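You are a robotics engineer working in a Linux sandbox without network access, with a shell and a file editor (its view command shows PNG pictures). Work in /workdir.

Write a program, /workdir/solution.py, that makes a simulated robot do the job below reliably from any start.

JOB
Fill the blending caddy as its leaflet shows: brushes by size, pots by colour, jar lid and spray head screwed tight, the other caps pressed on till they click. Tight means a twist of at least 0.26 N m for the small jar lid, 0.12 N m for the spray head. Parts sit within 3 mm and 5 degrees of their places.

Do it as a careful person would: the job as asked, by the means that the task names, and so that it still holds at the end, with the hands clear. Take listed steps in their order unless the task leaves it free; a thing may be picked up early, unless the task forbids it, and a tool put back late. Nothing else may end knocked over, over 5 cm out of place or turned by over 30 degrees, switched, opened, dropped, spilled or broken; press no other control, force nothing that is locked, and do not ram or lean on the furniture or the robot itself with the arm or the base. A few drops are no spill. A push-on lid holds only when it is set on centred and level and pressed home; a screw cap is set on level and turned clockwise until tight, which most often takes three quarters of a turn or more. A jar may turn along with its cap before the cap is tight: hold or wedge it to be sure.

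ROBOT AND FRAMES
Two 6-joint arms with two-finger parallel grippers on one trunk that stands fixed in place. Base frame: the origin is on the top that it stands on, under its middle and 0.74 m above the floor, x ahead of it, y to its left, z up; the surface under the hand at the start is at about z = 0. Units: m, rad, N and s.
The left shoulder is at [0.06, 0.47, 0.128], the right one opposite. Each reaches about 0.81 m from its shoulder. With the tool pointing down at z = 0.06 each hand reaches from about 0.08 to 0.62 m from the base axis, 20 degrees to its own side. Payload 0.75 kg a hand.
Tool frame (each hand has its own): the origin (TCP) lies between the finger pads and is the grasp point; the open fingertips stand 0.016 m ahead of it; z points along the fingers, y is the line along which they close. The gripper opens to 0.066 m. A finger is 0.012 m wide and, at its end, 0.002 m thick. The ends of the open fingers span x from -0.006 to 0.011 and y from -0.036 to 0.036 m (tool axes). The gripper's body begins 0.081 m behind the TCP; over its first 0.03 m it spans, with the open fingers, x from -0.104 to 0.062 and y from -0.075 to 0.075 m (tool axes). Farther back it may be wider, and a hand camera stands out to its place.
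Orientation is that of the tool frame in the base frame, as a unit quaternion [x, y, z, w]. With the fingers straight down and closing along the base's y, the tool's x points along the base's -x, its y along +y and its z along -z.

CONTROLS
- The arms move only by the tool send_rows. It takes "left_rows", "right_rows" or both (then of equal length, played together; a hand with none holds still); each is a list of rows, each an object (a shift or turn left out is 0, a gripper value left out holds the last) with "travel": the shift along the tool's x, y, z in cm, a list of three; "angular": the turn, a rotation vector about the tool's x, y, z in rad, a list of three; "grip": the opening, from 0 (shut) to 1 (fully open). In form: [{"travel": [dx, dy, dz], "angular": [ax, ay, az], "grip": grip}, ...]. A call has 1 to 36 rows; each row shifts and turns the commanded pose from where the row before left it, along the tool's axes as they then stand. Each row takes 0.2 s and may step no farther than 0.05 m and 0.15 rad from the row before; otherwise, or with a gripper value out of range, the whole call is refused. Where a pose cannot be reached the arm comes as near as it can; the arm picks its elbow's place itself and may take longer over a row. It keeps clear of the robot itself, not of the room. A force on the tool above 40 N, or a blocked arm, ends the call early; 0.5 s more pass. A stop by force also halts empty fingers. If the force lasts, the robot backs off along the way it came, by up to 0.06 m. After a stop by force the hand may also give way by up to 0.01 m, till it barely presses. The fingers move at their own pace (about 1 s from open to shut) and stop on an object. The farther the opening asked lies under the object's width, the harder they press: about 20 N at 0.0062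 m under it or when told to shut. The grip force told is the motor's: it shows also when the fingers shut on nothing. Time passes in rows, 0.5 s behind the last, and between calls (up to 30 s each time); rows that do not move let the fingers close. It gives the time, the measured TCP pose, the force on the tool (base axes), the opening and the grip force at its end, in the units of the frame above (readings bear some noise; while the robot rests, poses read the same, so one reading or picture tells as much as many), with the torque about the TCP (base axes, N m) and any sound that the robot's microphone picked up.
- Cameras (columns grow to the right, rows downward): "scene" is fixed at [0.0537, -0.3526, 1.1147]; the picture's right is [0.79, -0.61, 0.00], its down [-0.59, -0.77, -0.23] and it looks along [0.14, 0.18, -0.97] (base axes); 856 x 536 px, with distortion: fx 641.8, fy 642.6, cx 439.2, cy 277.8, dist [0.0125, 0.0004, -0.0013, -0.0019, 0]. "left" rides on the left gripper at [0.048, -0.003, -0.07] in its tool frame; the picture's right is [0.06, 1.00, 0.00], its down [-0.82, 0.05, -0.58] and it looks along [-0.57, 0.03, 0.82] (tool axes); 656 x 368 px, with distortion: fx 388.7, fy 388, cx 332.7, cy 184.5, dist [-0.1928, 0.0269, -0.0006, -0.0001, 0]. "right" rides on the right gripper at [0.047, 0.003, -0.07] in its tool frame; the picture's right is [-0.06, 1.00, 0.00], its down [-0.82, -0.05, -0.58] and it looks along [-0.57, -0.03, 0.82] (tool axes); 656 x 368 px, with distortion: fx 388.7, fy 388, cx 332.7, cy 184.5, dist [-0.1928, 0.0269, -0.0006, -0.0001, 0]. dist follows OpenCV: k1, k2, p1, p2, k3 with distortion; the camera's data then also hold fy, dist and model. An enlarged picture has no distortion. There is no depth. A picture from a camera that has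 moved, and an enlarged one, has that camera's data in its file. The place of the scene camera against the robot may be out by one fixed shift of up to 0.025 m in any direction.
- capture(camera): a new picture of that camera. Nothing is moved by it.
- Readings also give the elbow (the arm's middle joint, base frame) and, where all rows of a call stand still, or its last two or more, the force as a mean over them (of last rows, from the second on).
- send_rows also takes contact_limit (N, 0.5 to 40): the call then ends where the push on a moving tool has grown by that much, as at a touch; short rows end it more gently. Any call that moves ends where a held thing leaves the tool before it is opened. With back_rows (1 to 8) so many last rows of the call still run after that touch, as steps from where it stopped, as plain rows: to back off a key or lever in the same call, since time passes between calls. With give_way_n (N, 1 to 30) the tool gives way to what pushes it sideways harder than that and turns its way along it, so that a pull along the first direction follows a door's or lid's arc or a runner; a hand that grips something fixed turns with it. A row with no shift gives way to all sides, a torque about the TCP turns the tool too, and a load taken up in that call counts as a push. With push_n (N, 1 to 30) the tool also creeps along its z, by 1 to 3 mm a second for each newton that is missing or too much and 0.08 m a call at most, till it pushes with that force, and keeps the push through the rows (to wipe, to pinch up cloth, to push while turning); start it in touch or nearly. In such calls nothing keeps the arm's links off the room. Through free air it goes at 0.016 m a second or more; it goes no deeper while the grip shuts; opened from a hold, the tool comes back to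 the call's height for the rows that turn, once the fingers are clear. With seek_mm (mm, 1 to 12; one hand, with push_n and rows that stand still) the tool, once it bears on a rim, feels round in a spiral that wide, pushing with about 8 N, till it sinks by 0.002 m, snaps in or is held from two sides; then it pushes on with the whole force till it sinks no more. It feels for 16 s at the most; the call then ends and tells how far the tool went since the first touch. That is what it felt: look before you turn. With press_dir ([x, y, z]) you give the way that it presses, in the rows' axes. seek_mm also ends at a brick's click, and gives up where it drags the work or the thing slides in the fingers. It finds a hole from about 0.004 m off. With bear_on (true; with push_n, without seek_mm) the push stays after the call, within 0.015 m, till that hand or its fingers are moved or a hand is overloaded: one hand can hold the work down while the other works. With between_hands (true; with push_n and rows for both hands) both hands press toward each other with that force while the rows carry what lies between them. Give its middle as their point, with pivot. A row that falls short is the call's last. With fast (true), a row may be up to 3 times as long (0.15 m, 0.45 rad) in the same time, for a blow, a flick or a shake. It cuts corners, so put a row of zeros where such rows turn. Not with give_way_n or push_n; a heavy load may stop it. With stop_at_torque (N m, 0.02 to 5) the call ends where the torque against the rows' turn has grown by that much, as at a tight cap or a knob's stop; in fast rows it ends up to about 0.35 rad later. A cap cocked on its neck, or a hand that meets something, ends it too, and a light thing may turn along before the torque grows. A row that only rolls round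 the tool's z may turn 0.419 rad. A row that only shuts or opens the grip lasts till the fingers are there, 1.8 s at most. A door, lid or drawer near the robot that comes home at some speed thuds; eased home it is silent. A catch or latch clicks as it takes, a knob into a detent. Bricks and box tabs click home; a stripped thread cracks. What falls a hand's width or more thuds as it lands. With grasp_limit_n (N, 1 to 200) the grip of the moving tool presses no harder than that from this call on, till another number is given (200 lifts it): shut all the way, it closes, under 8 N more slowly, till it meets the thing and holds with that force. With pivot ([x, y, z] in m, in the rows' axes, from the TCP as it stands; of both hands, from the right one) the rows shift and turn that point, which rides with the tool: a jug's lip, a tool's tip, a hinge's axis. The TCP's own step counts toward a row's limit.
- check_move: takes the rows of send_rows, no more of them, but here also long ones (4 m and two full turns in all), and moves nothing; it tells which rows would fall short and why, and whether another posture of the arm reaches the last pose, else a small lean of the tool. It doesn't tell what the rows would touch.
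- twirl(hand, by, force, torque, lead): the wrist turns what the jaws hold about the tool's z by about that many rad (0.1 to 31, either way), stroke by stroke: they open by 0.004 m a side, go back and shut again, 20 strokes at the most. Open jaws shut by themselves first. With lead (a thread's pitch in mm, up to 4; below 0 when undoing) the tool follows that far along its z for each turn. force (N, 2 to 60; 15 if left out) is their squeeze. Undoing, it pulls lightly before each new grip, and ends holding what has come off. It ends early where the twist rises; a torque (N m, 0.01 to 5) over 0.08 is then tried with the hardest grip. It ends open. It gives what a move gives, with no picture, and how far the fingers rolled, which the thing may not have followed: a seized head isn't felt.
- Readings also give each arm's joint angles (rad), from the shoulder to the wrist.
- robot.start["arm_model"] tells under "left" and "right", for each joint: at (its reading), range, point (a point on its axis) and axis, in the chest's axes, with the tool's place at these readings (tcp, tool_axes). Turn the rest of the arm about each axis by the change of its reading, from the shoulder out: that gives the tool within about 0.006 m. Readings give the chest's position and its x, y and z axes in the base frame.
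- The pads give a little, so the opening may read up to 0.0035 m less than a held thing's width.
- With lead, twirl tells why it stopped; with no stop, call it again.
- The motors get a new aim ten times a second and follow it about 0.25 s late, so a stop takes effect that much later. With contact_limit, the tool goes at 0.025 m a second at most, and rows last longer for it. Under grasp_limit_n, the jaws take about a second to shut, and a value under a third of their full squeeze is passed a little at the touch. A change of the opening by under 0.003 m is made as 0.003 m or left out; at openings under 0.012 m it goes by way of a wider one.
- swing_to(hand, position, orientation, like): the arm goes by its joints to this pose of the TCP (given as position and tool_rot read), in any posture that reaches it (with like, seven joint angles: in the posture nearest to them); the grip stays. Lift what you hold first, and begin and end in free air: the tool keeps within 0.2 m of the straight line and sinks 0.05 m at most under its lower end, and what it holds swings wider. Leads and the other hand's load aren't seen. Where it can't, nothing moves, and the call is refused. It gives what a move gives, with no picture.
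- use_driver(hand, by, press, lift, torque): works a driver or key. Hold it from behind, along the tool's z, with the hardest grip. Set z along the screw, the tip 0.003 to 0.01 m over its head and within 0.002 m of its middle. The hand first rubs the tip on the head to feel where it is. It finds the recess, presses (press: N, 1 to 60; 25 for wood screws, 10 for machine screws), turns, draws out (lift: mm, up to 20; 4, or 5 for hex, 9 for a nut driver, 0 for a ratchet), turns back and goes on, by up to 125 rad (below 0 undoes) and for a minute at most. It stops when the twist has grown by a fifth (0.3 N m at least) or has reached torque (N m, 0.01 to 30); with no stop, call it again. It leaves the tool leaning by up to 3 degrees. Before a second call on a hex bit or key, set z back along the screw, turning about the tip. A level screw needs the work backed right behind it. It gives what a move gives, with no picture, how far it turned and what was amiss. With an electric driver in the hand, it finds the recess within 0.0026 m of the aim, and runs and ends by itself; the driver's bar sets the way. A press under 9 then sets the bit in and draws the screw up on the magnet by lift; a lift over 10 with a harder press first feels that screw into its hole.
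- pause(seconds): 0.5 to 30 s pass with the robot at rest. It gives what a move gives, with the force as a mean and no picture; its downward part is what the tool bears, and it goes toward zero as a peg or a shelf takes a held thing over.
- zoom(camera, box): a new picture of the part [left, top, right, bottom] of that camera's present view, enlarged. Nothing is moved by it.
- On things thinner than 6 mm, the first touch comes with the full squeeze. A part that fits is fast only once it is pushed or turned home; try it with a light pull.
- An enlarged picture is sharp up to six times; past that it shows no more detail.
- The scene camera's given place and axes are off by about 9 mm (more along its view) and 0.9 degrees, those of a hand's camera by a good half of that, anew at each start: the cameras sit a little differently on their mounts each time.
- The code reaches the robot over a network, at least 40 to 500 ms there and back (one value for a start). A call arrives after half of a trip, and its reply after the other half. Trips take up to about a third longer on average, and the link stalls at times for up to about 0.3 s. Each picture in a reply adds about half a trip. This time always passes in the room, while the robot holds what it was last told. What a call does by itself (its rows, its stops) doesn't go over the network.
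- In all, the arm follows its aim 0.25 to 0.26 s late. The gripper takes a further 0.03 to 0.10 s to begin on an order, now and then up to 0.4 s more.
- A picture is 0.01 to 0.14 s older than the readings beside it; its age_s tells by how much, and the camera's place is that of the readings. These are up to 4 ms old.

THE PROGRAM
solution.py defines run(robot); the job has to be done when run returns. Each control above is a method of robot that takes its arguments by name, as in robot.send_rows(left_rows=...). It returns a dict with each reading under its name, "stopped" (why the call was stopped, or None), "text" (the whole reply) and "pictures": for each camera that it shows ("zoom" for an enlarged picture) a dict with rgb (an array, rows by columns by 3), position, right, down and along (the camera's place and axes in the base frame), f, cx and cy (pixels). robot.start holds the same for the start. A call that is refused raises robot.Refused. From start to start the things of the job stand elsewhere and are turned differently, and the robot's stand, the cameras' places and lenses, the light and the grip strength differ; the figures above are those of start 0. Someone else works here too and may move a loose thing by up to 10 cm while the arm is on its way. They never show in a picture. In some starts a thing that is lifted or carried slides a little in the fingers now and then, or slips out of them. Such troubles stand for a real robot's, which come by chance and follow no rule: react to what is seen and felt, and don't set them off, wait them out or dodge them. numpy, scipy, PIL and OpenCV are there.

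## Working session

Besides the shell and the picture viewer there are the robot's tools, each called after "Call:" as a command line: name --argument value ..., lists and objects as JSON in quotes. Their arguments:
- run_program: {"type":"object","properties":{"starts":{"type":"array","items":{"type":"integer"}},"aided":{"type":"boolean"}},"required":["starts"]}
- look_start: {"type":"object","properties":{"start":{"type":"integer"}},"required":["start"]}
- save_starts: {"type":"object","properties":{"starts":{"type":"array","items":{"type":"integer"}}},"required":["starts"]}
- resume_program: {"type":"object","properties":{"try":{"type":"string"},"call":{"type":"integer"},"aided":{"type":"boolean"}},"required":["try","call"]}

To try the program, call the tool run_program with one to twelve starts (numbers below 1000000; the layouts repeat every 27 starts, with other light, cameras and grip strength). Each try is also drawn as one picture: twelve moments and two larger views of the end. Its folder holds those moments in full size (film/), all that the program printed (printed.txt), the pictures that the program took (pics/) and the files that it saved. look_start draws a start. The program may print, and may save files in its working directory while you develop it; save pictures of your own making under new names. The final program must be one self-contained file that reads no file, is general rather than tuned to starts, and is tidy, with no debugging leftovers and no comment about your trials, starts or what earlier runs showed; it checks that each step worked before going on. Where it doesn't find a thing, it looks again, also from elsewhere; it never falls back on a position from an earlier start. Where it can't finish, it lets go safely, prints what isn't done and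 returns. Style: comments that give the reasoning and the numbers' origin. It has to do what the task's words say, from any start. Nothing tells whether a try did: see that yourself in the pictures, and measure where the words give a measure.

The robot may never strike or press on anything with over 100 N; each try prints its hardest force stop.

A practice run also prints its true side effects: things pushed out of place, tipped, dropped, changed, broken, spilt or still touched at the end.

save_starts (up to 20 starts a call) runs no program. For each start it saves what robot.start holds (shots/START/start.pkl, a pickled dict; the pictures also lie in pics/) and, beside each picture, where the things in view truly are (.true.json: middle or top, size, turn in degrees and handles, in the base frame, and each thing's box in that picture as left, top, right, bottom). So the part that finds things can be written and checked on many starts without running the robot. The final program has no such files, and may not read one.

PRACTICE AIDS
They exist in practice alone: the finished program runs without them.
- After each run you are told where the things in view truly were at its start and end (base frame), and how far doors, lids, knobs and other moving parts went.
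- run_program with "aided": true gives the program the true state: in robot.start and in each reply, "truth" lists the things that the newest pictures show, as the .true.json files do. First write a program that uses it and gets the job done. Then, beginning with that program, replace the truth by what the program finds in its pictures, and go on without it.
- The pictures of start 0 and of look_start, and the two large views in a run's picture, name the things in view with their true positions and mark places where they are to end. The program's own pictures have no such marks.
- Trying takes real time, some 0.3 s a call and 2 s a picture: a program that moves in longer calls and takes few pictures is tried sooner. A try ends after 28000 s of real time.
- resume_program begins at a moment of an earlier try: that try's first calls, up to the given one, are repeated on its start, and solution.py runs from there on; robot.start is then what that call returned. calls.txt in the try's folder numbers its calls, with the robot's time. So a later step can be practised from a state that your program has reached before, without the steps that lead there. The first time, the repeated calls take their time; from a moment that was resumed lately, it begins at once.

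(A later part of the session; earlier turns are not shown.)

```bash
cd /workdir; cat src/70_cell.py
```

```text
# ------------------------------------------------------------------------------------------------
# The workplace: both arms, what is known about the table, and ways to look at it
# ------------------------------------------------------------------------------------------------

DOWN = turn(1, np.pi)    # fingers down, closing along y, the camera on the side of the shoulder
SWING = 18 * DEG         # how far the long bridge has to be free to swing, should it slip in the fingers


class Workplace:
    def __init__(self, robot):
        self.robot = robot
        self.left, self.right = self.arms = Arm(robot, 'left'), Arm(robot, 'right')
        self.caddy = None
        self.jostled = False    # whether the caddy may have been moved since it was last seen
        self.wall = -0.615      # y of the wall on the right, at its nearest until it has been seen
        self.back_wall = 0.68   # and x of the wall ahead
        # The two leaflets, as near as they may stand until they have been seen.
        self.leaflets = list(shift([[0.46, -0.26, 0], [0.46, -0.6, 0], [0.52, 0.46, 0]]) @ turn(1, LEAFLET.LEAN))
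        self.parts = leaflet_parts()
        self.block = Part('block', BLOCK)
        self.stocked = False    # whether the arms are calibrated and the things on the table found
        self.clutter = None     # points on whatever else lies on the table
        self.views = []         # the survey pictures
        self.sightings = []
        self.random = np.random.default_rng(0)

    def other(self, arm):
        return self.left if arm is self.right else self.right

    def furniture(self):
        """The fixed things in the arms' way: the walls with the towel rail, and the robot's mast and
        arm bases. Those are 15 to 20 mm larger than they look, since the robot stops that far from itself."""
        world = np.eye(4)
        solids = [box(world, [-1, -1.5, -1], [1.5, self.wall, 1]), box(world, [self.back_wall, -1.5, -1], [1.5, 1.5, 1]),
                  rod([0.005, self.wall + 0.07, 0.366], [-0.5, self.wall + 0.07, 0.366], 0.01),
                  rod([0, 0, 0], [0, 0, 0.08], 0.07), rod([0, 0, 0.03], [-0.15, 0, 0.55], 0.045),
                  rod([-0.11, 0, 0.56], [-0.11, 0, 0.78], 0.09)]
        for arm in self.arms:
            solids += [box(arm.shoulder, [-0.2, -0.125, -0.128], [0, 0.125, -0.045]),
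                       Solid(arm.shoulder @ shift(-0.087 * Z), [0.119, 0.119, 0.042], True),
                       Solid(arm.shoulder, [0.085, 0.085, 0.065], True)]
        return solids + [solid.at(pose) for pose in self.leaflets for solid in LEAFLET.bulk]

    def things(self, *without):
        """The caddy and the parts that stand or lie somewhere."""
        solids = [solid.at(self.caddy) for solid in CADDY.bulk] if CADDY not in without else []
        return solids + [solid for part in (self.block, *self.parts.values()) if part not in without for solid in part.solids()]

    def obstacles(self, arm, *without):
        solids = self.furniture() + arm_solids(self.other(arm))
        if not self.stocked:
            # Until the parts are found, the whole table counts as covered up to the tallest of them.
            return solids + [box(np.eye(4), [-0.1, -0.8, 0], [0.7, 0.8, 0.115])]
        return solids + self.things(*without)

    def laden_space(self, part, hold, grasp, pose):
        """The room for an arm with a part in its hand. What is open at the top has to stay upright."""
        swings = about(PAD, turn(1, [-SWING, 0, SWING] if part.shape is BRIDGE else [0]))
        cargo = np.vstack([solid.at(swung @ grasp).balls() for solid in part.shape.bulk for swung in swings])
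        upright = part.shape in (*VESSELS, BRIDGE) and pose[2, 2] > 0.9
        return Space(hold.arm, self.obstacles(hold.arm, part), hold.width, cargo, grasp[:3, 2] if upright else None)

    def space(self, arm, opening=0):
        """The room for an arm as it is, or with its fingers opened farther."""
        if arm.held is None:
            return Space(arm, self.obstacles(arm), max(arm.opening, opening))
        return self.laden_space(arm.held, arm.hold, arm.grasp, arm.tool @ arm.grasp)

    def seat_of(self, part):
        return self.caddy @ part.seat

    def move_caddy(self, pose):
        for part in self.parts.values():
            if part.seated and part.pose is not None:
                part.pose = pose @ inverse(self.caddy) @ part.pose
        self.caddy = pose

    @contextlib.contextmanager
    def imagined(self, poses=(), parked=None):
        """For planning: some parts elsewhere, or an arm out of the way."""
        poses = dict(poses)
        before = {part: part.pose for part in poses}, parked and parked.readings
        for part, pose in poses.items():
            part.pose = pose
        if parked:
            parked.readings = self.parking(parked) - parked.offsets
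        try:
            yield
        finally:
            for part, pose in before[0].items():
                part.pose = pose
            if parked:
                parked.readings = before[1]

    def go(self, arm, angles, opening=None):
        """Take an arm through free air to a posture."""
        margin = 0.012 if self.stocked else 0.025
        arm.follow(*self.space(arm, opening or 0).route(arm.angles, angles, margin), opening=opening)

    def parking(self, arm):
        """Out of the other arm's way, in front of its own shoulder."""
        return arm.angles_for(shift([0.34, 0.48 if arm is self.left else -0.46, 0.34]) @ DOWN)

    def park(self, arm):
        if span(arm.angles, self.parking(arm)) > 0.05:
            self.go(arm, self.parking(arm))

    def picture(self, arm):
        return View(self.robot.capture(camera=arm.name)['pictures'][arm.name], arm)

    def close_up(self, view, point, radius):
        """An enlarged picture of what lies round a point near the middle of the last view."""
        pixel, depth = view.pixels(point)
        corners = np.clip(pixel + np.outer([-1, 1], view.focal * radius / depth), 0, view.size)
        return View(self.robot.zoom(camera=view.arm.name, box=corners.ravel().tolist())['pictures']['zoom'], view.arm)

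    def viewpoints(self, arm, targets, distances, tilts):
        """Random free postures that aim the arm's camera at one of some points, from within a range
        of distances and of tilts from plumb (deg)."""
        distance, tilt, side, roll = self.random.uniform([distances[0], tilts[0], 0, 0],
                                                         [distances[1], tilts[1], 360, 360], (4000, 4)).T
        cameras = (shift(self.random.choice(targets, len(side))) @ turn(2, side * DEG) @ turn(1, np.pi - tilt * DEG)
                   @ turn(2, roll * DEG) @ shift(-distance[:, None] * Z))
        angles = arm.angles_for(cameras @ inverse(arm.mount))
        with self.imagined(parked=self.other(arm)):
            free = self.space(arm, FULL_OPENING).room(angles) > 0.028
        return angles[free & (arm.ease(angles) > 0.3) & (cameras[:, 0, 3] > 0)]

    def tour(self, arm, postures):
        """Pictures from these postures, the nearest first. Open fingers hide the least."""
        postures = list(postures)
        if postures:
            self.park(self.other(arm))
        while postures:
            try:
                self.go(arm, postures.pop(np.argmin(span(np.array(postures), arm.angles))), FULL_OPENING)
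            except Trouble as trouble:
                print(f'A picture is left out: {trouble}.')
            else:
                yield self.picture(arm)

    def outlooks(self, targets, distances, tilts):
        """Viewpoints of both arms: whose they are, the postures, the rays from the targets to the
        camera, and which targets are in its picture."""
        found = []
        for arm in self.arms:
            postures = self.viewpoints(arm, targets, distances, tilts)
            cameras, arm.lens.pose = arm.tool_at(postures) @ arm.mount, np.eye(4)
            found.append((np.full(len(postures), arm), postures, cameras[:, None, :3, 3] - targets,
                          arm.lens.shows(arm.lens.pixels(moved(inverse(cameras), targets))[0])))
        return (np.concatenate(column) for column in zip(*found))

    def visit(self, arms, postures):
        views = [view for arm in self.arms for view in self.tour(arm, postures[arms == arm])]
        if not views:
            raise Trouble('no camera gets a view')
        return views

    def look_over(self, places, count, distances):
        """Pictures that together show these places as often and as closely as so many can."""
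        arms, postures, rays, shown = self.outlooks(places, distances, (0, 45))
        worth = shown * np.minimum(distances[0] * rays[..., 2] / length(rays) ** 2, 0.8)
        need, chosen = np.ones(len(places)), []
        for _ in range(min(count, len(postures))):
            chosen.append(np.argmax(worth @ need))
            need *= 1 - 0.8 * worth[chosen[-1]]
            worth[span(postures, postures[chosen[-1]]) < 0.06] = 0
        return self.visit(arms[chosen], postures[chosen])

    def look_round(self, parts, count):
        """Pictures that show some standing parts clearly, from sides as unlike each other as can be."""
        points = np.vstack([moved(part.pose, np.outer([0.3, 0.65, 1], part.shape.top * Z)) for part in parts])
        arms, postures, rays, shown = self.outlooks(points, (0.2, 0.32), (30, 70))
        shown &= ~hidden(points, points + rays, self.things(*parts))
        worth, sides, chosen = shown / np.sqrt(length(rays)), unit(rays[..., :2]), []
        for _ in range(min(count, len(postures))):
            chosen.append(worth.sum(1).argmax())
            worth *= 1 - 0.9 * shown[chosen[-1]] * np.sum(sides * sides[chosen[-1]], -1) ** 2
        return self.visit(arms[chosen], postures[chosen])

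    def look_down_on(self, point):
        """A picture from about straight over a point, by the arm that gets there most easily."""
        arms, postures, _, _ = self.outlooks(point[None], (0.15, 0.2), (0, 8))
        best = np.argsort([span(posture, arm.angles) - arm.ease(posture) for arm, posture in zip(arms, postures)])[:1]
        return self.visit(arms[best], postures[best])[0]

    def survey(self):
        """Pictures of the whole table from above, leaving out where the arms and the leaflet stand."""
        places = grid(*(np.arange(low + 0.04, high, 0.04) for low, high in zip(*TABLE)), [0])
        x, y, _ = places.T
        return self.look_over(places[((x > 0.16) | (abs(y) < 0.36)) & ((x < 0.56) | (y > -0.3))], 24, (0.3, 0.42))

    def calibrate(self):
        """Look at the caddy from many postures of each arm, and work out how the readings are off."""
        self.views = self.survey()
        for arm in self.arms:
            # For finding edges, the bright end of the pictures will do as the table's colour.
            arm.white = np.percentile([view.rgb[::8, ::8] for view in self.views if view.arm is arm], 80, (0, 1, 2))
        guesses = sorted(((*search_caddy(view), view) for view in self.views), key=lambda guess: -guess[0])
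        for _, self.caddy, view in guesses:
            if self.note(view, 0.036):
                break
        else:
            raise Trouble('the caddy is not in sight')
        others = [other for other in self.views if other is not view]
        for arm, count in ((self.right, 11), (self.left, 7)):
            pool = self.viewpoints(arm, self.caddy[None, :3, 3], (0.21, 0.3), (0, 48))
            # Postures as unlike each other as can be.
            chosen = [pool[np.argmin(span(pool, arm.angles))]]
            while len(chosen) < count:
                apart = length((pool[:, None] - np.array(chosen)) * [2, 1.5, 1.5, 1, 1.5, 0.5]).min(1)
                chosen.append(pool[apart.argmax()])
            for view in self.tour(arm, chosen):
                self.views.append(view)
                self.note(view, 0.144 if sum(one.arm is arm for one in self.sightings) < 3 else 0.048)
        for view in others:
            view.place()
            self.note(view, 0.024)
        for view in self.views:
            view.place()
        for arm in self.arms:
            arm.white = table_colour([view for view in self.views if view.arm is arm], self.caddy)

    def note(self, view, slack):
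        """Add a picture to the calibration if it shows the caddy, with the camera's aim off by up to slack."""
        fit = sight_caddy(view, self.caddy, slack)
        if fit is not None:
            self.sightings.append(Sighting(view, fit))
            self.caddy = adjust(self.arms, self.sightings, self.caddy)
        return fit is not None

    def identify(self, relief, parts, bar=0.25):
        """Give some parts the poses at which they match best; no two share a place. It tells which were found."""
        caddy, others = CADDY.bulk[0].at(self.caddy), self.furniture() + self.things(CADDY, *parts)
        off_caddy = relief.beside([caddy], 5 * MM)
        floors = [(0, off_caddy & relief.beside(others, 5 * MM), 16),
                  (CADDY.TOP, ~off_caddy & relief.beside(others, CADDY.TOP + 5 * MM), 4)]
        guesses = {shape: [guess for height, allowed, count in floors
                           for attitudes in [shape.attitudes] + (shape.falls if self.stocked else [])
                           for guess in relief.guesses(shape, shift(height * Z) @ attitudes, allowed, count)]
                   for shape in {part.shape for part in parts}}
        candidates, found = [], []
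        for part in parts:
            poses = likeliest(relief.views, part, guesses[part.shape])
            if part.shape is SPRAY_HEAD and self.block.pose is not None:
                poses.append(self.block.pose @ shift(BLOCK.top * Z))
            if isinstance(part.shape, Brush) and self.parts['bridge'].seated:
                stands = self.seat_of(part) @ Brush.stands
                poses.append(stands[likeness(relief.views, part, stands).argmax()])
            if part.pose is not None:
                poses.append(part.pose)
            candidates += [(*match(relief.views, part, pose, self.things(*parts)), part) for pose in poses]
        for merit, pose, part in sorted(candidates, key=lambda one: -(one[0] or 0)):
            if (merit or 0) > bar and part not in found:
                solids = [solid.at(pose) for solid in part.shape.bulk]
                if not any(overlap(solids, other.solids()) for other in found):
                    part.pose, part.lost = pose, False
                    found.append(part)
        return found

    def take_stock(self):
        """Find the leaflets and all parts in the survey pictures."""
        right, left = find_leaflet(self.views, -0.6, -0.27), find_leaflet(self.views, 0.43, 0.6)
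        # The left one is out of the survey's sight if it stands farther left than 0.57 m.
        self.leaflets = (self.leaflets[:2] if right is None else [right]) + [
            shift([0.52, 0.57, 0]) @ turn(1, LEAFLET.LEAN) if left is None else left]
        # Their lower edges are at least 0.2 m from the wall behind them.
        self.back_wall = max([self.back_wall] + [pose[0, 3] + 0.2 for pose in (right, left) if pose is not None])
        relief, nearest, self.wall = Relief(self.views, *TABLE), self.wall, TABLE[0][1]
        self.identify(relief, [self.block])
        found = self.identify(relief, list(self.parts.values()))
        # The brushes' rack stands by the wall, the last one's middle at least 0.035 m from it.
        self.wall = relief.wall(min([nearest] + [spot(part.pose, 0.11 * Z)[1] - 0.035 for part in self.parts.values()
                                                 if isinstance(part.shape, Brush) and not part.lost]))
        # Little of the rack shows between the brushes, so their own places stand for it.
        rack = [solid.balls()[:, :2] for part in found if isinstance(part.shape, Brush) for solid in part.solids()]
        self.clutter = np.vstack([relief.clutter(self.things())] + rack)
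        self.stocked = True
        self.find_mouth(found)

    def review(self, views, low, high, bar):
        """Find the lost parts on a piece of the table. The others there are checked first: they may
        have been moved too, and must not be mistaken for the lost ones."""
        loose = [part for part in self.parts.values() if not part.seated]
        for part in loose:
            if not part.lost and np.all((part.pose[:2, 3] > low) & (part.pose[:2, 3] < high)):
                merit, _ = match(views, part, part.pose, self.things(part))
                part.lost = merit is not None and merit < 0.25
        self.find_mouth(self.identify(Relief(views, low, high), [part for part in loose if part.lost], bar))

    def search(self, part):
        """Look for a part round where it was last, and then all over the table."""
        if part.pose is not None:
            centre = spot(part.pose, part.shape.top / 2 * Z) * [1, 1, 0]
            views = self.look_over(centre + grid(*[np.linspace(-0.11, 0.11, 7)] * 2, [0]), 8, (0.25, 0.38))
            self.review(views, centre[:2] - 0.16, centre[:2] + 0.16, 0.3)
        if part.lost:
            # Another part may have been taken for it, so all are told apart anew.
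            for other in self.parts.values():
                other.lost = not other.seated
            self.review(self.survey(), *TABLE, 0.25)
        if part.lost:
            raise Trouble(f'the {part.name} is nowhere to be seen')

    def fit_caddy(self, views, pose):
        """The caddy near a pose, with what stands in it."""
        carry = pose @ inverse(self.caddy)
        blockers = [solid.at(carry) if part.seated else solid for part in self.parts.values() for solid in part.solids()]
        return Fit(views, CADDY, pose, [1e-4, 1e-4, 0.02, 3 * MM, 3 * MM, 0.4 * MM], (10, 6, 4, 3, 2), blockers)

    def find_caddy(self):
        """Look whether the caddy is still where it was, and else within 0.15 m and 40 degrees of that."""
        centre = self.caddy[:3, 3] * [1, 1, 0]
        views = self.look_over(centre + grid(*[np.linspace(-0.15, 0.15, 7)] * 2, [0]), 5, (0.28, 0.4))
        fits = [self.fit_caddy(views, self.caddy)]
        if fits[0].share < 0.6:
            relief = Relief(views, centre[:2] - 0.33, centre[:2] + 0.33)
            attitudes = turn(2, heading(self.caddy[:3, 0]) + np.arange(-40, 41, 1.5) * DEG)
            guesses = relief.guesses(CADDY, attitudes, length(relief.plan.cells - centre[:2]) < 0.15, 3)
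            fits += [self.fit_caddy(views, pose) for _, pose in guesses]
        best = max(fits, key=lambda fit: fit.share)
        if best.share < 0.35:
            raise Trouble('the caddy is not in sight')
        self.move_caddy(best.pose)
        self.jostled = False

    def find_mouth(self, found):
        """The overcap looks the same both ways round from the side; seen along it, its mouth is dark."""
        part = self.parts['overcap']
        if part not in found:
            return
        middle = spot(part.pose, part.shape.top / 2 * Z)[None]
        arms, postures, rays, _ = self.outlooks(middle, (0.15, 0.3), (25, 55))
        rays = rays[:, 0]
        clear = ~hidden(middle + 0.01 * circle(4)[:, None], middle + rays, self.things(part)).any(0)
        best = np.argsort(-abs(unit(rays) @ part.pose[:3, 2]) - clear)[:1]
        poses = part.pose @ part.shape.doubles
        with contextlib.suppress(Trouble):
            part.pose = poses[likeness(self.visit(arms[best], postures[best]), part, poses).argmax()]
```

```bash
cd /workdir; cat src/20_arm.py; cat tmp/lg.sh; tmp/lg.sh 062_start210 1440 1700 | cut -c1-220 | head -120
```

```text
# ------------------------------------------------------------------------------------------------
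# The arms
# ------------------------------------------------------------------------------------------------

# Link lengths and joint ranges of robot.start["arm_model"], for joint angles of zero with upper
# arm, forearm and hand all pointing up.
UPPER_ARM = np.array([0.05955, 0, 0.3])
FOREARM = 0.3
HAND = shift([0, 0, 0.1997]) @ twist([0, -0.0008, -0.0008, 0, 0, 0])
JOINT_LOW = np.array([-3.054, -1.815, 0.39, -3.054, 0.2, -3.054])   # elbow and wrist are kept bent one way
JOINT_HIGH = np.array([3.054, 1.221, 3.106, 3.054, 2.199, 3.054])
JOINT_RESERVE = 0.05    # the command leads a joint by up to 0.04 rad and has to stay in range too
FULL_OPENING = 0.066

# Mass (kg), link number and centre of the moving links, as published for this make of arm.
LINK_MASSES = [(0.79, 1, [0.02, 0, 0.2]), (0.74, 3, [0, 0, 0.16]),
               (0.115, 4, [0, 0, 0.04]), (0.6, 5, [-0.012, 0, 0.11])]
# How far each joint gives way per N m, and how far friction lets it trail its command (rad; at
# the shoulder more with the load). Measured by approaching poses from both sides.
GIVE = np.array([4.3, 2.7, 3.5, 11.5, 9.5, 38]) * 1e-3
FRICTION_LAG = np.array([4.5, 6, 7.3, 2.3, 2, 4.5]) * 1e-3
FRICTION_LAG_PER_LOAD = np.array([0, 0.85, 0, 0, 0, 0]) * 1e-3
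MAX_ROWS = 36


def link_frames(angles):
    """The frame behind each of the six joints and that of the tool, from the shoulder."""
    waist = turn(2, angles[..., 0])
    upper = waist @ turn(1, angles[..., 1])
    elbow = upper @ shift(UPPER_ARM) @ turn(1, angles[..., 2])
    fore = elbow @ turn(2, angles[..., 3])
    wrist = fore @ shift(FOREARM * Z) @ turn(1, angles[..., 4])
    roll = wrist @ turn(2, angles[..., 5])
    return np.stack([waist, upper, elbow, fore, wrist, roll, roll @ HAND], -3)


def joint_axes(frames):
    """A point on each joint's axis, and the axis."""
    axes = [frames[..., joint, :3, axis] for joint, axis in enumerate((2, 1, 1, 2, 1, 2))]
    return frames[..., :6, :3, 3], np.stack(axes, -2)


def joint_torques(frames, point, force, moment=0 * Z):
    """What a force at a point and a moment amount to at each joint."""
    pivots, axes = joint_axes(frames)
    return np.sum(axes * (np.cross(point[..., None, :] - pivots, force) + moment), -1)


def weight_torques(frames):
    return sum(joint_torques(frames, spot(frames[..., link, :, :], centre), -9.81 * mass * Z)
               * (np.arange(6) <= link) for mass, link, centre in LINK_MASSES)


def solve_angles(tool):
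    """Joint angles, elbow up, for a tool pose from the shoulder; NaN where it is out of reach."""
    roll = tool @ inverse(HAND)
    wrist = roll[..., :3, 3]
    upper, kink = length(UPPER_ARM), np.arctan2(UPPER_ARM[0], UPPER_ARM[2])
    cosine = (length(wrist) ** 2 - upper ** 2 - FOREARM ** 2) / (2 * upper * FOREARM)
    bend = np.arccos(np.clip(cosine, -1, 1))
    waist = heading(wrist)
    shoulder = (np.arctan2(length(wrist[..., :2]), wrist[..., 2]) - kink
                - np.arctan2(FOREARM * np.sin(bend), upper + FOREARM * np.cos(bend)))
    rest = inverse(turn(2, waist) @ turn(1, shoulder + bend + kink)) @ roll
    angles = np.stack([waist, shoulder, bend + kink, heading(rest[..., :3, 2]),
                       np.arccos(np.clip(rest[..., 2, 2], -1, 1)),
                       np.arctan2(rest[..., 2, 1], -rest[..., 2, 0])], -1)
    # Nearly stretched (under 0.35 rad of bend), the arm can no longer be steered along its length.
    return np.where(bend[..., None] > 0.35, angles, np.nan)


def span(a, b):
    """About how far the hand's outermost parts move between two postures, in metres."""
    return length((a - b) * [0.5, 0.5, 0.4, 0.22, 0.22, 0.11])


class Arm:
    """One arm, steered by its true joint angles.

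    The motors' readings are off by constant angles, and the joints sag and trail their command.
    Calibration gives the first, and the second is added to every command. What is left is a
    scatter of about 0.5 mm at the end of each move, which only short, guided steps get below.
    """

    # Expected size of what calibration finds: joint offsets, flexing per N m at shoulder and
    # elbow, the camera on its mount (turn, shift) and the arm on the table (turn, shift).
    SPREAD = np.r_[[0.04] * 6, [0.001] * 2, [0.008] * 3, [0.006] * 3, [0.002] * 3, [0.003] * 3]

    def __init__(self, robot, name):
        self.robot, self.name = robot, name
        side = 1 if name == 'left' else -1
        self.shoulder = shift([0.06, 0.47 * side, 0.128])
        self.signs = np.array([-side, 1, 1, -side, 1, -side])    # the left arm is a mirror image
        self.held = None            # the part in the fingers
        self.hold = None            # how it is meant to be held, while the fingers are at it
        self.origin = None          # where it was taken from
        self.first_grasp = None     # its pose in the tool frame when it was taken
        self.grasp = None           # and when it was last seen
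        self.sent = None            # the commanded pose, which the rows are relative to
        self.sides = np.zeros(6)    # the way each joint last moved
        self.trim = np.zeros(6)     # what the command lacked at the last fine move
        self.white = None           # the colour of the bare table in this arm's camera
        self.heard = ''             # the sounds since this was last cleared
        self.calibrate(np.zeros(len(self.SPREAD)))
        self.take_readings(robot.start)
        self.goal = self.angles
        picture = robot.start['pictures'][name]
        self.stated_mount = inverse(self.stated_tool(self.readings)) @ stated_camera(picture)
        self.lens = View(picture, self)    # to work out what the camera would show

    # -- geometry --

    def calibrate(self, errors):
        self.errors = errors
        self.offsets = errors[:6]
        self.flex = np.r_[0, errors[6:8], 0, 0, 0]
        self.mount_error = twist(errors[8:14])
        self.base = self.shoulder @ twist(errors[14:20])

    def true_angles(self, readings):
        angles = readings + self.offsets
        return angles + self.flex * weight_torques(link_frames(angles))

    def tool_at(self, angles):
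        return self.base @ link_frames(angles)[..., 6, :, :]

    def stated_tool(self, readings):
        return self.shoulder @ link_frames(readings)[..., 6, :, :]

    def in_range(self, angles):
        """Within the joints' ranges, with the wrist off the waist's axis, which it cannot be steered across."""
        readings, shoulder = angles - self.offsets, angles[..., 1]
        out = UPPER_ARM[0] * np.cos(shoulder) + UPPER_ARM[2] * np.sin(shoulder) + FOREARM * np.sin(shoulder + angles[..., 2])
        return np.all((readings > JOINT_LOW + JOINT_RESERVE) & (readings < JOINT_HIGH - JOINT_RESERVE), -1) & (out > 0.08)

    def angles_for(self, tool):
        """True joint angles for true tool poses; NaN where the arm cannot take them."""
        angles = solve_angles(inverse(self.base) @ tool)
        angles = wrapped(angles - self.offsets) + self.offsets
        return np.where(self.in_range(angles)[..., None], angles, np.nan)

    @property
    def angles(self):
        return self.true_angles(self.readings)

    @property
    def tool(self):
        return self.tool_at(self.angles)

    @property
    def mount(self):
        return self.stated_mount @ self.mount_error

    def cargo(self):
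        return [] if self.held is None else [solid.at(self.tool @ self.grasp) for solid in self.held.shape.bulk]

    def holds_its_width(self):
        """The pads give, so that the opening reads up to 3.5 mm less than the part is wide."""
        return max(self.hold.width - 5 * MM, 0.8 * MM) < self.opening < self.hold.width + 2 * MM

    # -- talking to the robot --

    def take_readings(self, reply):
        """Joint readings come in steps of 0.1 degree; the TCP's 0.1 mm steps sharpen them."""
        coarse = np.array(reply[self.name + '_joint angles'])[[0, 1, 3, 4, 5, 6]] * self.signs
        frames = self.shoulder @ link_frames(coarse)
        pivots, axes = joint_axes(frames)
        lever = np.cross(axes, frames[6, :3, 3] - pivots).T
        miss = np.array(reply[self.name + '_position']) - frames[6, :3, 3]
        self.readings = coarse + lever.T @ np.linalg.solve(lever @ lever.T + 0.06 ** 2 * np.eye(3), miss)
        self.opening = reply[self.name + '_gripper_width']
        self.moment = np.array(reply[self.name + '_moment'])
        self.heard += ' '.join(line for line in reply['text'].split('\n') if line.startswith('heard'))

    def commands(self, path, sides, load=None):
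        """Motor commands that bring the joints to these angles and let the tool bear a load."""
        frames = link_frames(path)
        weight = weight_torques(frames)
        torque = -weight
        if load is not None:
            torque = torque + joint_torques(frames, frames[..., 6, :3, 3], load[:3], load[3:])
        lag = sides * (FRICTION_LAG + FRICTION_LAG_PER_LOAD * abs(torque))
        return path - self.offsets - self.flex * weight + GIVE * torque + lag + self.trim

    def take_hold(self):
        """Command the pose that the arm is in. After a stop the commanded pose isn't known."""
        command = self.commands(self.angles, 0 * self.sides)
        pose = self.stated_tool(command)
        like = np.insert(command * self.signs, 2, 0)
        try:
            reply = self.robot.swing_to(hand=self.name, position=pose[:3, 3].tolist(), like=like.tolist(),
                                        orientation=Rotation.from_matrix(pose[:3, :3]).as_quat().tolist())
        except self.robot.Refused as refusal:
            raise Trouble(f'the {self.name} arm takes no command: {refusal}')
        self.sent = pose
        self.take_readings(reply)

    def send(self, commands, grips=None):
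        """Send motor commands, one per row."""
        if self.sent is None:
            self.take_hold()
        self.send_poses(self.stated_tool(commands), grips)

    def send_poses(self, poses, grips=None):
        """Send tool poses as the robot reckons them, in as many calls as it takes."""
        rows, last = [], self.sent
        for index, pose in enumerate(poses):
            step = untwist(inverse(last) @ pose)
            pieces = int(max(length(step[:3]) / 0.148, length(step[3:]) / 0.049)) + 1
            for piece in range(1, pieces + 1):
                part = untwist(inverse(twist(step * (piece - 1) / pieces)) @ twist(step * piece / pieces))
                rows.append({'travel': (part[3:] * 100).tolist(), 'angular': part[:3].tolist()})
                if grips is not None:
                    rows[-1]['grip'] = float(np.clip(grips[index] / FULL_OPENING, 0, 1))
            last = pose
        for first in range(0, len(rows), MAX_ROWS):
            self.sent = None
            reply = self.robot.send_rows(**{self.name + '_rows': rows[first:first + MAX_ROWS]})
            self.take_readings(reply)
            if reply['stopped']:
                raise Trouble(f'the {self.name} arm was stopped: {reply["stopped"]}')
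        self.sent = last

    # -- moving --

    def timed(self, path, speed):
        """One set of angles per row along a path, starting and ending gently."""
        steps = untwist(inverse(self.tool_at(path[:-1])) @ self.tool_at(path[1:]))
        rows = np.max([length(steps[:, 3:]) / 0.035, length(steps[:, :3]) / 0.135,
                       abs(np.diff(path, axis=0)).max(1) / 0.16], 0) / speed
        along = np.r_[0, np.cumsum(rows + 1e-9)]
        count = int(np.ceil(along[-1] + min(2, along[-1])))
        pace = np.minimum(np.minimum(np.arange(1, count + 1), np.arange(count, 0, -1)), 3)
        marks = np.cumsum(pace) / pace.sum() * along[-1]
        return np.stack([np.interp(marks, along, column) for column in path.T], 1)

    def follow(self, *legs, speed=1.0, opening=None, load=None, free=True):
        """Go along paths in joint space, slowing down between them. A free move has to arrive."""
        anchor = self.angles
        path = np.vstack([self.timed(leg, speed) for leg in legs])
        self.trim = self.trim * np.exp(-span(anchor, path[-1]) / 0.1)
        sides = []
        for angles in path:
            going = abs(angles - anchor) > 0.003    # less than that is within the scatter
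            self.sides = np.where(going, np.sign(angles - anchor), self.sides)
            anchor = np.where(going, angles, anchor)
            sides.append(self.sides)
        self.goal = path[-1]
        self.send(self.commands(path, np.array(sides), load), None if opening is None else [opening] * len(path))
        # Nearly stretched, the arm stops up to 0.02 m short of a posture by friction alone.
        if free and span(self.angles, self.goal) > 0.03:
            self.sent = None
            raise Trouble(f'the {self.name} arm fell short by {span(self.angles, self.goal):.3f} m')

    def guide(self, pose, touching=False, load=None):
        """One short step that also makes up for what the last one missed. It tells how far the
        tool stays above the pose. Where it may touch something, only a slow drift in height is made up for."""
        now, aim = self.angles, self.tool_at(self.goal)
        if touching:
            aim[2, 3] = np.clip(aim[2, 3], self.tool[2, 3] - 0.4 * MM, self.tool[2, 3] + 0.4 * MM)
        aim, goal = self.angles_for(np.array([aim, pose]))
        if np.isnan([aim, goal]).any():
            raise Trouble(f'the {self.name} arm is at the end of its reach')
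        # Gain and ramp were tuned on the arm: they leave about 0.5 mm after four steps.
        self.trim = self.trim + 0.45 * (aim - now)
        self.sides = np.clip((goal - now) / 0.002, -1, 1)
        self.goal = goal
        self.send(self.commands(goal[None], self.sides, load))
        return self.tool[2, 3] - pose[2, 3]

    def ease(self, angles):
        """1 for postures well within the arm's ranges, down to 0 where it is hard to steer."""
        readings = angles - self.offsets
        spare = np.minimum(readings - JOINT_LOW - [0, 0, 0.145, 0, 0, 0], JOINT_HIGH - readings)
        return np.clip(spare / [0.3, 0.3, 0.5, 0.3, 0.35, 0.3], 0, 1).min(-1)

    def line(self, *poses, start=None):
        """The joint path that takes the tool straight from pose to pose."""
        start = self.angles if start is None else start
        tools, last = [], self.tool_at(start)
        for pose in poses:
            step = untwist(inverse(last) @ pose)
            count = int(max(length(step[:3]) / 0.03, length(step[3:]) / 0.006)) + 1
            tools.append(last @ twist(np.arange(1, count + 1)[:, None] / count * step))
            last = pose
        path = np.vstack([start, self.angles_for(np.concatenate(tools))])
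        if not abs(np.diff(path, axis=0)).max() < 0.35:
            raise Trouble(f'the {self.name} arm cannot go straight there')
        return path

    def seek(self):
        """Let the tool feel round for a hole in a small spiral, pressing down lightly."""
        down = -self.tool[2, :3]
        reply = self.robot.send_rows(**{self.name + '_rows': [{}, {}]}, push_n=8, seek_mm=3, press_dir=down.tolist())
        self.take_readings(reply)
        self.sent, self.goal = None, self.angles

    def roll(self, angle):
        """Turn the last joint alone. It tells the moment against that turn, with the joint's friction."""
        if self.sent is None:
            self.take_hold()
        steps = np.linspace(0, angle, int(abs(angle) / 0.14) + 2)[1:]
        self.send_poses(self.sent @ turn(2, steps))
        self.goal = self.angles
        return -np.sign(angle) * self.moment @ self.stated_tool(self.readings)[:3, 2]

    def grip(self, opening):
        """Move the fingers only, and wait for them. Under a full squeeze a thin tube would read as nothing."""
        if self.sent is None:
            self.take_hold()
        row = {'grip': float(np.clip(opening / FULL_OPENING, 0, 1))}
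        thin = opening == 0 and self.hold.width < 6 * MM
        reply = self.robot.send_rows(**{self.name + '_rows': [row]}, grasp_limit_n=12 if thin else 200)
        self.take_readings(reply)
        if reply['stopped']:
            self.sent = None



#!/bin/bash
# compact view of a log: lg.sh RUN [from-call [to-call]]
awk -v a=${2:-0} -v b=${3:-99999} '{c=substr($1,2)+0; if(c>=a&&c<=b) print}' /workdir/runs/$1/log.txt | sed 's/ t[0-9]* / /; s/   */ /g; s/the \(left\|right\) tool went.*//' | grep -v '^c[0-9]* ==' | grep -v 'insert' | awk '{printf "%s%s", ($2=="take"||$2=="!!!"?"\n":" |"), ($2=="take"||$2=="!!!"?$0:substr($0,index($0,$2)))}' | sed 's/descend touch/d/g; s/turned ([^)]*)//g; s/merit /m/g; s/in hand/ih/g; s/seat moved//g; s/side ([^)]*)//g; s/clicked before //g; s/  */ /g; s/BLOCKED/B/g'; echo
 |ih 179/193 slip (-0.3 1.6 -0.3) (-0.3 0.2 -0.2) w 52.4 |d 4 -> 4.7 B
c1449 take cup right lean -10 head -30 w 54.5 gap 7.0 at (100.0 -110.0 0.0) |sight 172/199 m0.78 moved (-1.2 -0.2 -0.7) |held w 52.4 off (-0.2 -0.0 -1.0) ease 1.0 |ih 152/184 slip (0.0 0.0 -0.0) (0.6 0.3 -0.2) w 52.4 |ih
c1480 take jar left lean -40 head -15 w 48.0 gap 7.0 at (365.7 204.3 1.0)
c1483 !!! Trouble: the jar is not where it was. |fit caddy 1298/1426 (0.2 0.0 0.1) (0.0) |search jar |found {'jar': '(-6.3 -61.8 -4.9) up 1.00 z 0.027'}
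c1512 take jar right lean 30 head 150 w 48.0 gap 7.0 at (359.4 142.5 -3.8) |sight 43/209 m0.19 moved (-0.7 1.0 -1.1) |held w 44.8 off (0.5 0.0 0.6) ease 0.4 |ih 36/189 slip (0.0 -0.3 -0.0) (0.4 0.4 0.8) w 44.8 |ih 33/188
c1612 !!! Trouble: the jar is not seen in its seat. |fit caddy 1079/1245 (-1.4 0.2 -0.0) (-0.0) |search jar |found {'jar': '(0.0 0.0 0.0) up 1.00 z 0.043 LOST'}
c1693 !!! Trouble: the jar is nowhere to be seen.
```

```bash
cd /workdir; cat dev/trace.py; cat dev/e16.py
```

```text
# ---- tracing (development only) ----
import builtins
class G: aims = 0; robot = None; log = None; raw = None; n = 0; fits = []; truth = {}; troubles = []; stats = []; job = None
def say(*a):
    builtins.print(f'c{G.robot.calls} t{G.robot.now:.0f}', *a, file=G.log, flush=True)
def print(*a):
    G.troubles.append(f'c{G.robot.calls} ' + ' '.join(map(str, a))); say('!!!', *a)
def mm(v): return '(' + ' '.join(f'{x * 1e3:.1f}' for x in np.ravel(v)) + ')'
def dg(v): return '(' + ' '.join(f'{x / DEG:.1f}' for x in np.ravel(v)) + ')'
def lean_of(h): return np.degrees(np.arctan2(-(h.pose[2, 0]), -h.pose[2, 2]))
def extra(r): return ' | '.join(l for l in r['text'].split('\n') if l and not l.startswith(('left', 'right', 'chest', 'time', 'truth')))[:200]
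def wrap(cls, name):
    def deco(g):
        f = getattr(cls, name); setattr(cls, name, lambda self, *a, **k: g(f, self, *a, **k))
    return deco
_fit2 = Fit.__init__
def _fit3(self, views, shape, *a, **k):
    _fit2(self, views, shape, *a, **k); self.shape = shape; G.fits = G.fits[-12:] + [self]
Fit.__init__ = _fit3
def shot(tag, view, *pairs):
    im = None
    for shape, pose, col in pairs: im = overlay(view, shape, pose, im, col)
    cv2.imwrite(f'c{view.call:04d}_{tag}.jpg', im[:, :, ::-1], [cv2.IMWRITE_JPEG_QUALITY, 85])
def fit_of(pose):
    return next((f for f in G.fits[::-1] if np.allclose(f.pose, pose, atol=1e-7)), G.fits[-1])
def q(f): return f'{f.count:.0f}/{len(f.hits)}'
@wrap(Workplace, 'picture')
def _(f, w, arm):
    v = f(w, arm); v.call = G.robot.calls; t = G.robot.last.get('truth', []); t = t['things'] if isinstance(t, dict) else t
    for x in t: G.truth[x['name']] = x
    if w.stocked: KEPT.append(dict(call=v.call, readings=v.readings, opening=v.opening, arm=arm.name, truth=t, caddy=w.caddy, held=arm.held and arm.held.name, grasp=arm.grasp, first=arm.first_grasp))
    return v
KEPT = []
@wrap(Arm, 'take_readings')
def _(f, arm, r):
    f(arm, r)
    if G.raw: builtins.print(f'c{G.robot.calls} t{G.robot.now:.1f} {arm.name[0]} {sys._getframe(2).f_code.co_name} at {mm(arm.tool[:3, 3])} miss {mm((arm.tool - arm.tool_at(getattr(arm, "goal", arm.angles)))[:3, 3])} F {r[arm.name + "_ft_force"]} M {r[arm.name + "_moment"]} w {arm.opening * 1e3:.1f} {r[arm.name + "_finger_force"]} {extra(r)}', file=G.raw, flush=True)
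    if G.log and 'heard' in r['text']: say('   ', [l for l in r['text'].split('\n') if 'heard' in l])
import sys
@wrap(Hands, 'sight_part')
def _(f, w, v, part):
    before = part.pose
    try: pose = f(w, v, part)
    except Trouble:
        shot('lost', v, (part.shape, before, (255, 0, 0))); raise
    ft = fit_of(pose); say(f'  sight {q(ft)} merit {merit_of(ft, [v], part, .9):.2f} moved {mm((pose - before)[:3, 3])} turned {dg(untwist(pose @ inverse(before))[:3])}')
    shot('part', v, (part.shape, before, (255, 0, 0)), (part.shape, pose, (0, 255, 0))); return pose
@wrap(Hands, 'take')
def _(f, w, part, hold):
    arm = hold.arm; say(f' take {part.name} {arm.name} lean {lean_of(hold):.0f} head {heading(hold.pose[:3, 1]) / DEG:.0f} w {hold.width * 1e3:.1f} gap {hold.gap * 1e3:.1f} at {mm(part.pose[:3, 3])}')
    f(w, part, hold); say(f'  held w {arm.opening * 1e3:.1f} off {mm(untwist(arm.grasp @ arm.hold.pose)[3:])} ease {arm.ease(arm.angles):.1f}'); return arm
@wrap(Hands, 'sight_held')
def _(f, w, arm, v):
    before = arm.grasp; share = f(w, arm, v); ft = fit_of(v.tool @ arm.grasp); d = untwist(shift(-PAD) @ arm.grasp @ inverse(before) @ shift(PAD))
    say(f'  in hand {q(ft)} slip {dg(d[:3])} {mm(d[3:])} w {arm.opening * 1e3:.1f}'); G.held = [(arm.held.shape, v.tool @ before, (255, 0, 0)), (ft.shape, ft.pose, (0, 255, 0))]; shot('held', v, *G.held); return share
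@wrap(Hands, 'sight_caddy')
def _(f, w, v, bar):
    before, arm = w.caddy, v.arm
    if arm.held is None: G.held = []
    try: pose = f(w, v, bar)
    except Trouble:
        say(f'  caddy {q(G.fits[-1])}'); shot('held', v, *G.held, (CADDY, G.fits[-1].pose, (0, 255, 255))); raise
    ft = G.fits[-1]; s = arm.held.seat if arm.held else np.eye(4)
    say(f'  caddy {q(ft)} seat moved {mm((ft.pose @ s - before @ s)[:3, 3])}'); arm.held and shot('held', v, *G.held, (CADDY, pose, (0, 255, 255))); return pose
@wrap(Hands, 'descend')
def _(f, w, arm, tool, touch):
    h = f(w, arm, tool, touch); say(f'  descend touch {touch * 1e3:.0f} -> {h * 1e3:.1f} side {mm((arm.tool - tool)[:2, 3])}' + (' BLOCKED' if h > arm.held.rest else ' AIR' if h == DEEPEST else '')); return h
@wrap(Arm, 'seek')
def _(f, arm):
    before = arm.tool; f(arm); say('  seek', mm((arm.tool - before)[:3, 3]), extra(G.robot.last)); G.stats.append('seek:' + arm.held.name)
@wrap(Fitter, 'press')
def _(f, w, arm, tool):
    was = clicked(arm); f(w, arm, tool); say(f'  press (clicked before {was}) -> {clicked(arm)} at {mm((arm.tool - tool)[:3, 3])}')
@wrap(Fitter, 'insert')
def _(f, w, arm, seat):
    G.aims = 0; say(f' insert {arm.held.name} ease {arm.ease(arm.angles):.1f}')
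    try: f(w, arm, seat)
    finally:
        if G.aims > 1: G.stats.append(f'{arm.held.name}x{G.aims}')
@wrap(Fitter, 'aim')
def _(f, w, arm, seat):
    G.aims += 1; return f(w, arm, seat)
@wrap(Fitter, 'run_down')
def _(f, w, arm):
    z = arm.tool[2, 3]; f(w, arm); say(f'  run down: sunk {(z - arm.tool[2, 3]) * 1e3:.1f} to {mm((arm.tool @ arm.grasp - w.seat_of(arm.held))[:3, 3])}')
@wrap(Fitter, 'sight_foot')
def _(f, w, helper, vessel, pose):
    new = f(w, helper, vessel, pose); ft = G.fits[-1]; say(f'  foot {q(ft)} moved {mm((ft.pose - pose)[:3, 3])}'); shot('foot', ft.views[0], (vessel.shape, pose, (255, 0, 0)), (vessel.shape, ft.pose, (0, 255, 0))); return new
@wrap(Arm, 'roll')
def _(f, arm, angle):
    m = f(arm, angle); G.rolls.append(f'{m:.2f}' if angle > .1 else f'f{m:.2f}' if angle > 0 else '/'); return m
@wrap(Fitter, 'twist_tight')
def _(f, w, arm, helper):
    G.rolls = []; r = 0
    try: r = f(w, arm, helper); return r
    finally: say('  twist', ' '.join(G.rolls), f'=> {r:.2f}'); G.stats.append(f'T{r:.2f}')
@wrap(Job, 'seen_seated')
def _(f, w, views, part, bar):
    before = part.pose; ok = f(w, views, part, bar); ft = G.fits[-1]; off = inverse(w.seat_of(part)) @ ft.pose; d = untwist(off); v = views[0]
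    say(f'  seated {part.name} {q(ft)} merit {merit_of(ft, views, part, .9):.2f} off {mm(d[3:])} {dg(d[:3])} mid {mm(spot(off, part.shape.top / 2 * Z)[:2])}' + ' LOST' * (not ok) + (' true ' + true_off(w, part) if isinstance(part.shape, Brush) else ''))
    if len(views) < 4 or not ok:
        for v in views: shot('seated', v, (part.shape, before, (255, 0, 0)), (part.shape, ft.pose, (0, 255, 0)))
    return ok
_bristle_end = bristle_end
def bristle_end(view, shape, top):
    G.end = m, a, e = _bristle_end(view, shape, top); im = view.rgb.copy()
    for s in (-1, 1): cv2.circle(im, tuple(np.rint(view.pixels(e + s * shape.radius * turn(2, a)[:3, 0])[0]).astype(int)), 3, (0, 255, 0), -1)
    cv2.circle(im, tuple(np.rint(view.pixels(top)[0]).astype(int)), 3, (255, 0, 0), -1)
    cv2.imwrite(f'c{G.robot.calls:04d}_top.jpg', im[:, :, ::-1], [cv2.IMWRITE_JPEG_QUALITY, 85]); return G.end
@wrap(Job, 'sight_brush')
def _(f, w, part):
    f(w, part); off = inverse(w.seat_of(part)) @ part.pose
    say(f'  top {part.name} m {G.end[0]:.2f} lean {mm(spot(off, part.shape.top * Z)[:2])} spin {heading(off[:3, 0]) / DEG:.1f}' + ' ASKEW' * int(part.askew) + ' true ' + true_off(w, part))
    if part.askew: G.stats.append('~' + part.name[:3])
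@wrap(Job, 'straighten')
def _(f, w, brushes):
    say('== straighten'); save(w); G.stats.append('|'); f(w, brushes)
def true_off(w, part):
    x, c = G.truth.get(part.name.replace('brush', 'blending brush')), G.truth.get('blending caddy')
    if x is None: return ''
    frame = w.caddy.copy(); frame[:2, 3] = c['centre'][:2]
    return f"{mm(spot(inverse(frame @ part.seat), x['centre'])[:2])} tilt {x['tilt']} yaw {(x['yaw'] - c['yaw'] + 45) % 90 - 45:.0f}"
@wrap(Workplace, 'fit_caddy')
def _(f, w, views, pose):
    ft = f(w, views, pose); d = untwist(inverse(w.caddy) @ ft.pose); say(f'  fit caddy {q(ft)} {mm(d[3:])} {dg(d[2])}'); return ft
@wrap(Fitter, 'work_in')
def _(f, w, arm, tool):
    G.n = 0; r = f(w, arm, tool)
    if G.n: G.stats.append(f'{arm.held.name}:{G.n}{"+" if r else "-"}')
    return r
for _name in ('tap', 'hook'):
    @wrap(Fitter, _name)
    def _(f, w, arm, tool, rim, name=_name):
        G.n += 1; say('  ' + name); return f(w, arm, tool, rim)
@wrap(Job, 'look_again')
def _(f, w):
    say('== final look'); save(w); f(w); say(' to do', [p.name for p in w.to_do()]); G.stats.append('final:' + ','.join(p.name for p in w.to_do()))
@wrap(Workplace, 'search')
def _(f, w, part):
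    before = {p: p.pose for p in w.parts.values()}; say('search', part.name)
    try: f(w, part)
    finally: say(' found', {p.name: mm(spot(p.pose, p.shape.top / 2 * Z) - spot(b, p.shape.top / 2 * Z)) + f' up {p.pose[2, 2]:.2f} z {spot(p.pose, p.shape.top / 2 * Z)[2]:.3f}' + ' LOST' * bool(p.lost) for p, b in before.items() if b is not None and (p is part or length((p.pose - b)[:3, 3]) > .003)})
def save(w):
    keep = w.views, w.sightings, w.random; w.views, w.sightings, w.random = [], [], None
    dump(f'w{G.robot.calls}.pkl', w); w.views, w.sightings, w.random = keep
for _name in ('install', 'stage'):
    @wrap(Job, _name)
    def _(f, w, part, name=_name):
        if name == 'install': say('==', part.name); save(w)
        return f(w, part)
@wrap(Workplace, 'take_stock')
def _(f, w):
    if RESUME is None: f(w); say('stocked', [p.name for p in w.parts.values() if p.lost], round(w.wall, 3), [l[:2, 3].round(3).tolist() for l in w.leaflets]); save(w)
@wrap(Workplace, 'calibrate')
def _(f, w):
    if RESUME is None: f(w); say('calibrated', len(w.sightings))
STAGE = False
@wrap(Job, 'prepare')
def _(f, w):
    G.job = w
    if RESUME is None or STAGE: f(w)
def judge():
    """Offsets of the parts from their seats by the last truth (aided runs only)."""
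    if not G.truth: return ''
    w = G.job; r = G.robot.capture(camera='scene'); t = r.get('truth', []); t = t['things'] if isinstance(t, dict) else t
    for x in t: G.truth[x['name']] = x
    pickle.dump((G.truth, w.caddy), open('end.pkl', 'wb'))
    c = G.truth['blending caddy']; frame = w.caddy.copy(); frame[:2, 3] = c['centre'][:2]; out = []
    for name, x in G.truth.items():
        key = name.replace('blending ', '').replace('paint ', '').replace('small mist ', '').replace('small retarder ', '').replace('rinse ', '').replace('brush bridge', 'bridge').replace('pot lid', 'lid')
        part = leaflet_parts().get(key)
        if part is None: continue
        d = spot(inverse(frame), x['centre']) - spot(part.seat, part.shape.top / 2 * Z); off = length(d[:2]) / MM
        yaw = (x['yaw'] - heading(frame[:3, 0]) / DEG + 45) % 90 - 45
        if 'brush' in key: out.append(f'{key[:3]} {off:.1f}/{x["tilt"]}/{yaw:.0f}')
        elif off > 2.2 or x['tilt'] > 2 or abs(d[2]) > 2 * MM: out.append(f'{key} {mm(d)}/{x["tilt"]}')
    return ' | '.join(out)
RESUME = None
_run, _Job = run, Job
def run(robot):
    global Job
    G.robot = Spy(robot); G.log, G.raw = open('log.txt', 'w'), open('raw.txt', 'w'); t = time.process_time()
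    if RESUME:
        w = undump(RESUME, G.robot); w.random = np.random.default_rng(2); G.robot.calls = int(RESUME.split('/w')[-1][:-4]); w.robot = G.robot
        for a in w.arms: a.robot = G.robot
        Job = lambda robot: w
    try: _run(G.robot)
    except Exception: builtins.print(traceback.format_exc()[-1200:]); traceback.print_exc(file=G.log)
    pickle.dump(KEPT, open('kept.pkl', 'wb'))
    with contextlib.suppress(Exception): builtins.print(judge())
    builtins.print(G.robot.stamp(), f'cpu {time.process_time() - t:.0f}', ' '.join(G.stats)); builtins.print('\n'.join(G.troubles)[-1200:])
@wrap(Arm, 'follow')
def _(f, arm, *legs, **k):
    start = arm.angles
    try: f(arm, *legs, **k)
    except Trouble as e:
        if 'fell short' in str(e):
            say('SHORT from', start.round(2), 'goal', arm.goal.round(2), 'at', arm.angles.round(2), [l[:330] for l in G.robot.last['text'].split('\n') if not re.match(r'(left|right)_|chest|time|truth', l)])
            pickle.dump((legs, k, arm.name, arm.errors, arm.angles, G.robot.last['text']), open(f'short{G.robot.calls}.pkl', 'wb'))
        raise
import re
TOPS = []
def top_look(w, part):
    top = spot(part.pose, part.shape.top * Z)
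    for dist, tilt in ((.15, 4), (.2, 8)):
        arms, postures, rays, shown = w.outlooks(top[None], (dist - .01, dist + .01), (0, tilt))
        if not len(arms): say('no top view', dist); continue
        cost = np.array([span(p, a.angles) - a.ease(p) for a, p in zip(arms, postures)]); i = cost.argmin(); arm = arms[i]
        v = w.visit(arms[[i]], postures[[i]])[0]; px = v.pixels(top)[0]
        r = G.robot.zoom(camera=arm.name, box=[int(px[0] - 82), int(px[1] - 46), int(px[0] + 82), int(px[1] + 46)])
        TOPS.append(dict(name=part.name, view=freeze(v), zoom=r['pictures']['zoom'], truth=dict(G.truth), caddy=w.caddy, pose=part.pose)); say('top', part.name, arm.name, len(arms))
    pickle.dump(TOPS, open('tops.pkl', 'wb'))
def fill(w):
    rng = np.random.default_rng(int(w.caddy[0, 3] * 1e6))
    for part in w.to_do()[:6]:
        if isinstance(part.shape, Brush): part.seat = part.seat @ turn(2, rng.uniform(-12, 12) * DEG)
        for _ in range(3):
            if not part.seated: w.attempt(w.install, part)
        if isinstance(part.shape, Brush) and part.seated: top_look(w, part)
    raise Trouble('enough')
Job.fill = fill
Job.stage = lambda w, part: None
```

```bash
cd /workdir; awk '{c=substr($1,2)+0; if(c>=1478&&c<=1640) print}' runs/062_start210/log.txt | cut -c1-170 | head -70; ls runs/062_start210/ | grep -E '^c1(4[89]|5|6)' | tr '\n' ' '
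```

```text
c1480 t2072   seated cup 99/124 merit 0.72 off (-0.4 -1.2 0.5) (0.1 -0.0 -0.0) mid (-0.4 -1.3)
c1480 t2072 == jar
c1480 t2072  take jar left lean -40 head -15 w 48.0 gap 7.0 at (365.7 204.3 1.0)
c1483 t2084 !!! Trouble: the jar is not where it was.
c1494 t2107   fit caddy 1298/1426 (0.2 0.0 0.1) (0.0)
c1494 t2107 search jar
c1512 t2148  found {'jar': '(-6.3 -61.8 -4.9) up 1.00 z 0.027'}
c1512 t2148 == jar
c1512 t2148  take jar right lean 30 head 150 w 48.0 gap 7.0 at (359.4 142.5 -3.8)
c1515 t2160   sight 43/209 merit 0.19 moved (-0.7 1.0 -1.1) turned (0.0 0.0 -0.0)
c1520 t2168   held w 44.8 off (0.5 0.0 0.6) ease 0.4
c1523 t2175   in hand 36/189 slip (0.0 -0.3 -0.0) (0.4 0.4 0.8) w 44.8
c1523 t2175  insert jar ease 1.0
c1524 t2175   in hand 33/188 slip (-0.1 0.3 0.1) (0.1 0.1 -0.2) w 44.8
c1524 t2175   caddy 46/52 seat moved (0.0 -1.5 0.1)
c1539 t2193   descend touch 15 -> 4.5 side (-0.7 2.6) BLOCKED
c1539 t2193   tap
c1547 t2202   descend touch 6 -> 4.1 side (-1.7 1.2) BLOCKED
c1547 t2202   tap
c1555 t2210   descend touch 6 -> 3.9 side (-0.2 1.3) BLOCKED
c1555 t2210   tap
c1562 t2217   descend touch 6 -> 5.5 side (0.4 1.1) BLOCKED
c1562 t2217   tap
c1570 t2226   descend touch 6 -> 4.4 side (-0.9 0.7) BLOCKED
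c1570 t2226   tap
c1578 t2234   descend touch 6 -> 4.9 side (0.6 1.6) BLOCKED
c1578 t2234   tap
c1586 t2243   descend touch 6 -> 5.7 side (-1.0 0.4) BLOCKED
c1586 t2243   tap
c1594 t2251   descend touch 6 -> 4.0 side (-0.2 1.3) BLOCKED
c1594 t2251   tap
c1601 t2258   descend touch 6 -> 5.9 side (-0.1 0.7) BLOCKED
c1601 t2258   tap
c1609 t2267   descend touch 6 -> 2.7 side (-1.7 1.2)
c1612 t2270   seated jar 34/202 merit 0.13 off (-1.9 -0.5 1.0) (-0.2 3.0 -0.0) mid (-0.4 -0.4) LOST
c1612 t2270 !!! Trouble: the jar is not seen in its seat.
c1622 t2286   fit caddy 1079/1245 (-1.4 0.2 -0.0) (-0.0)
c1622 t2286 search jar
c1480_seated.jpg c1483_lost.jpg c1515_part.jpg c1523_held.jpg c1524_held.jpg c1612_seated.jpg 
```

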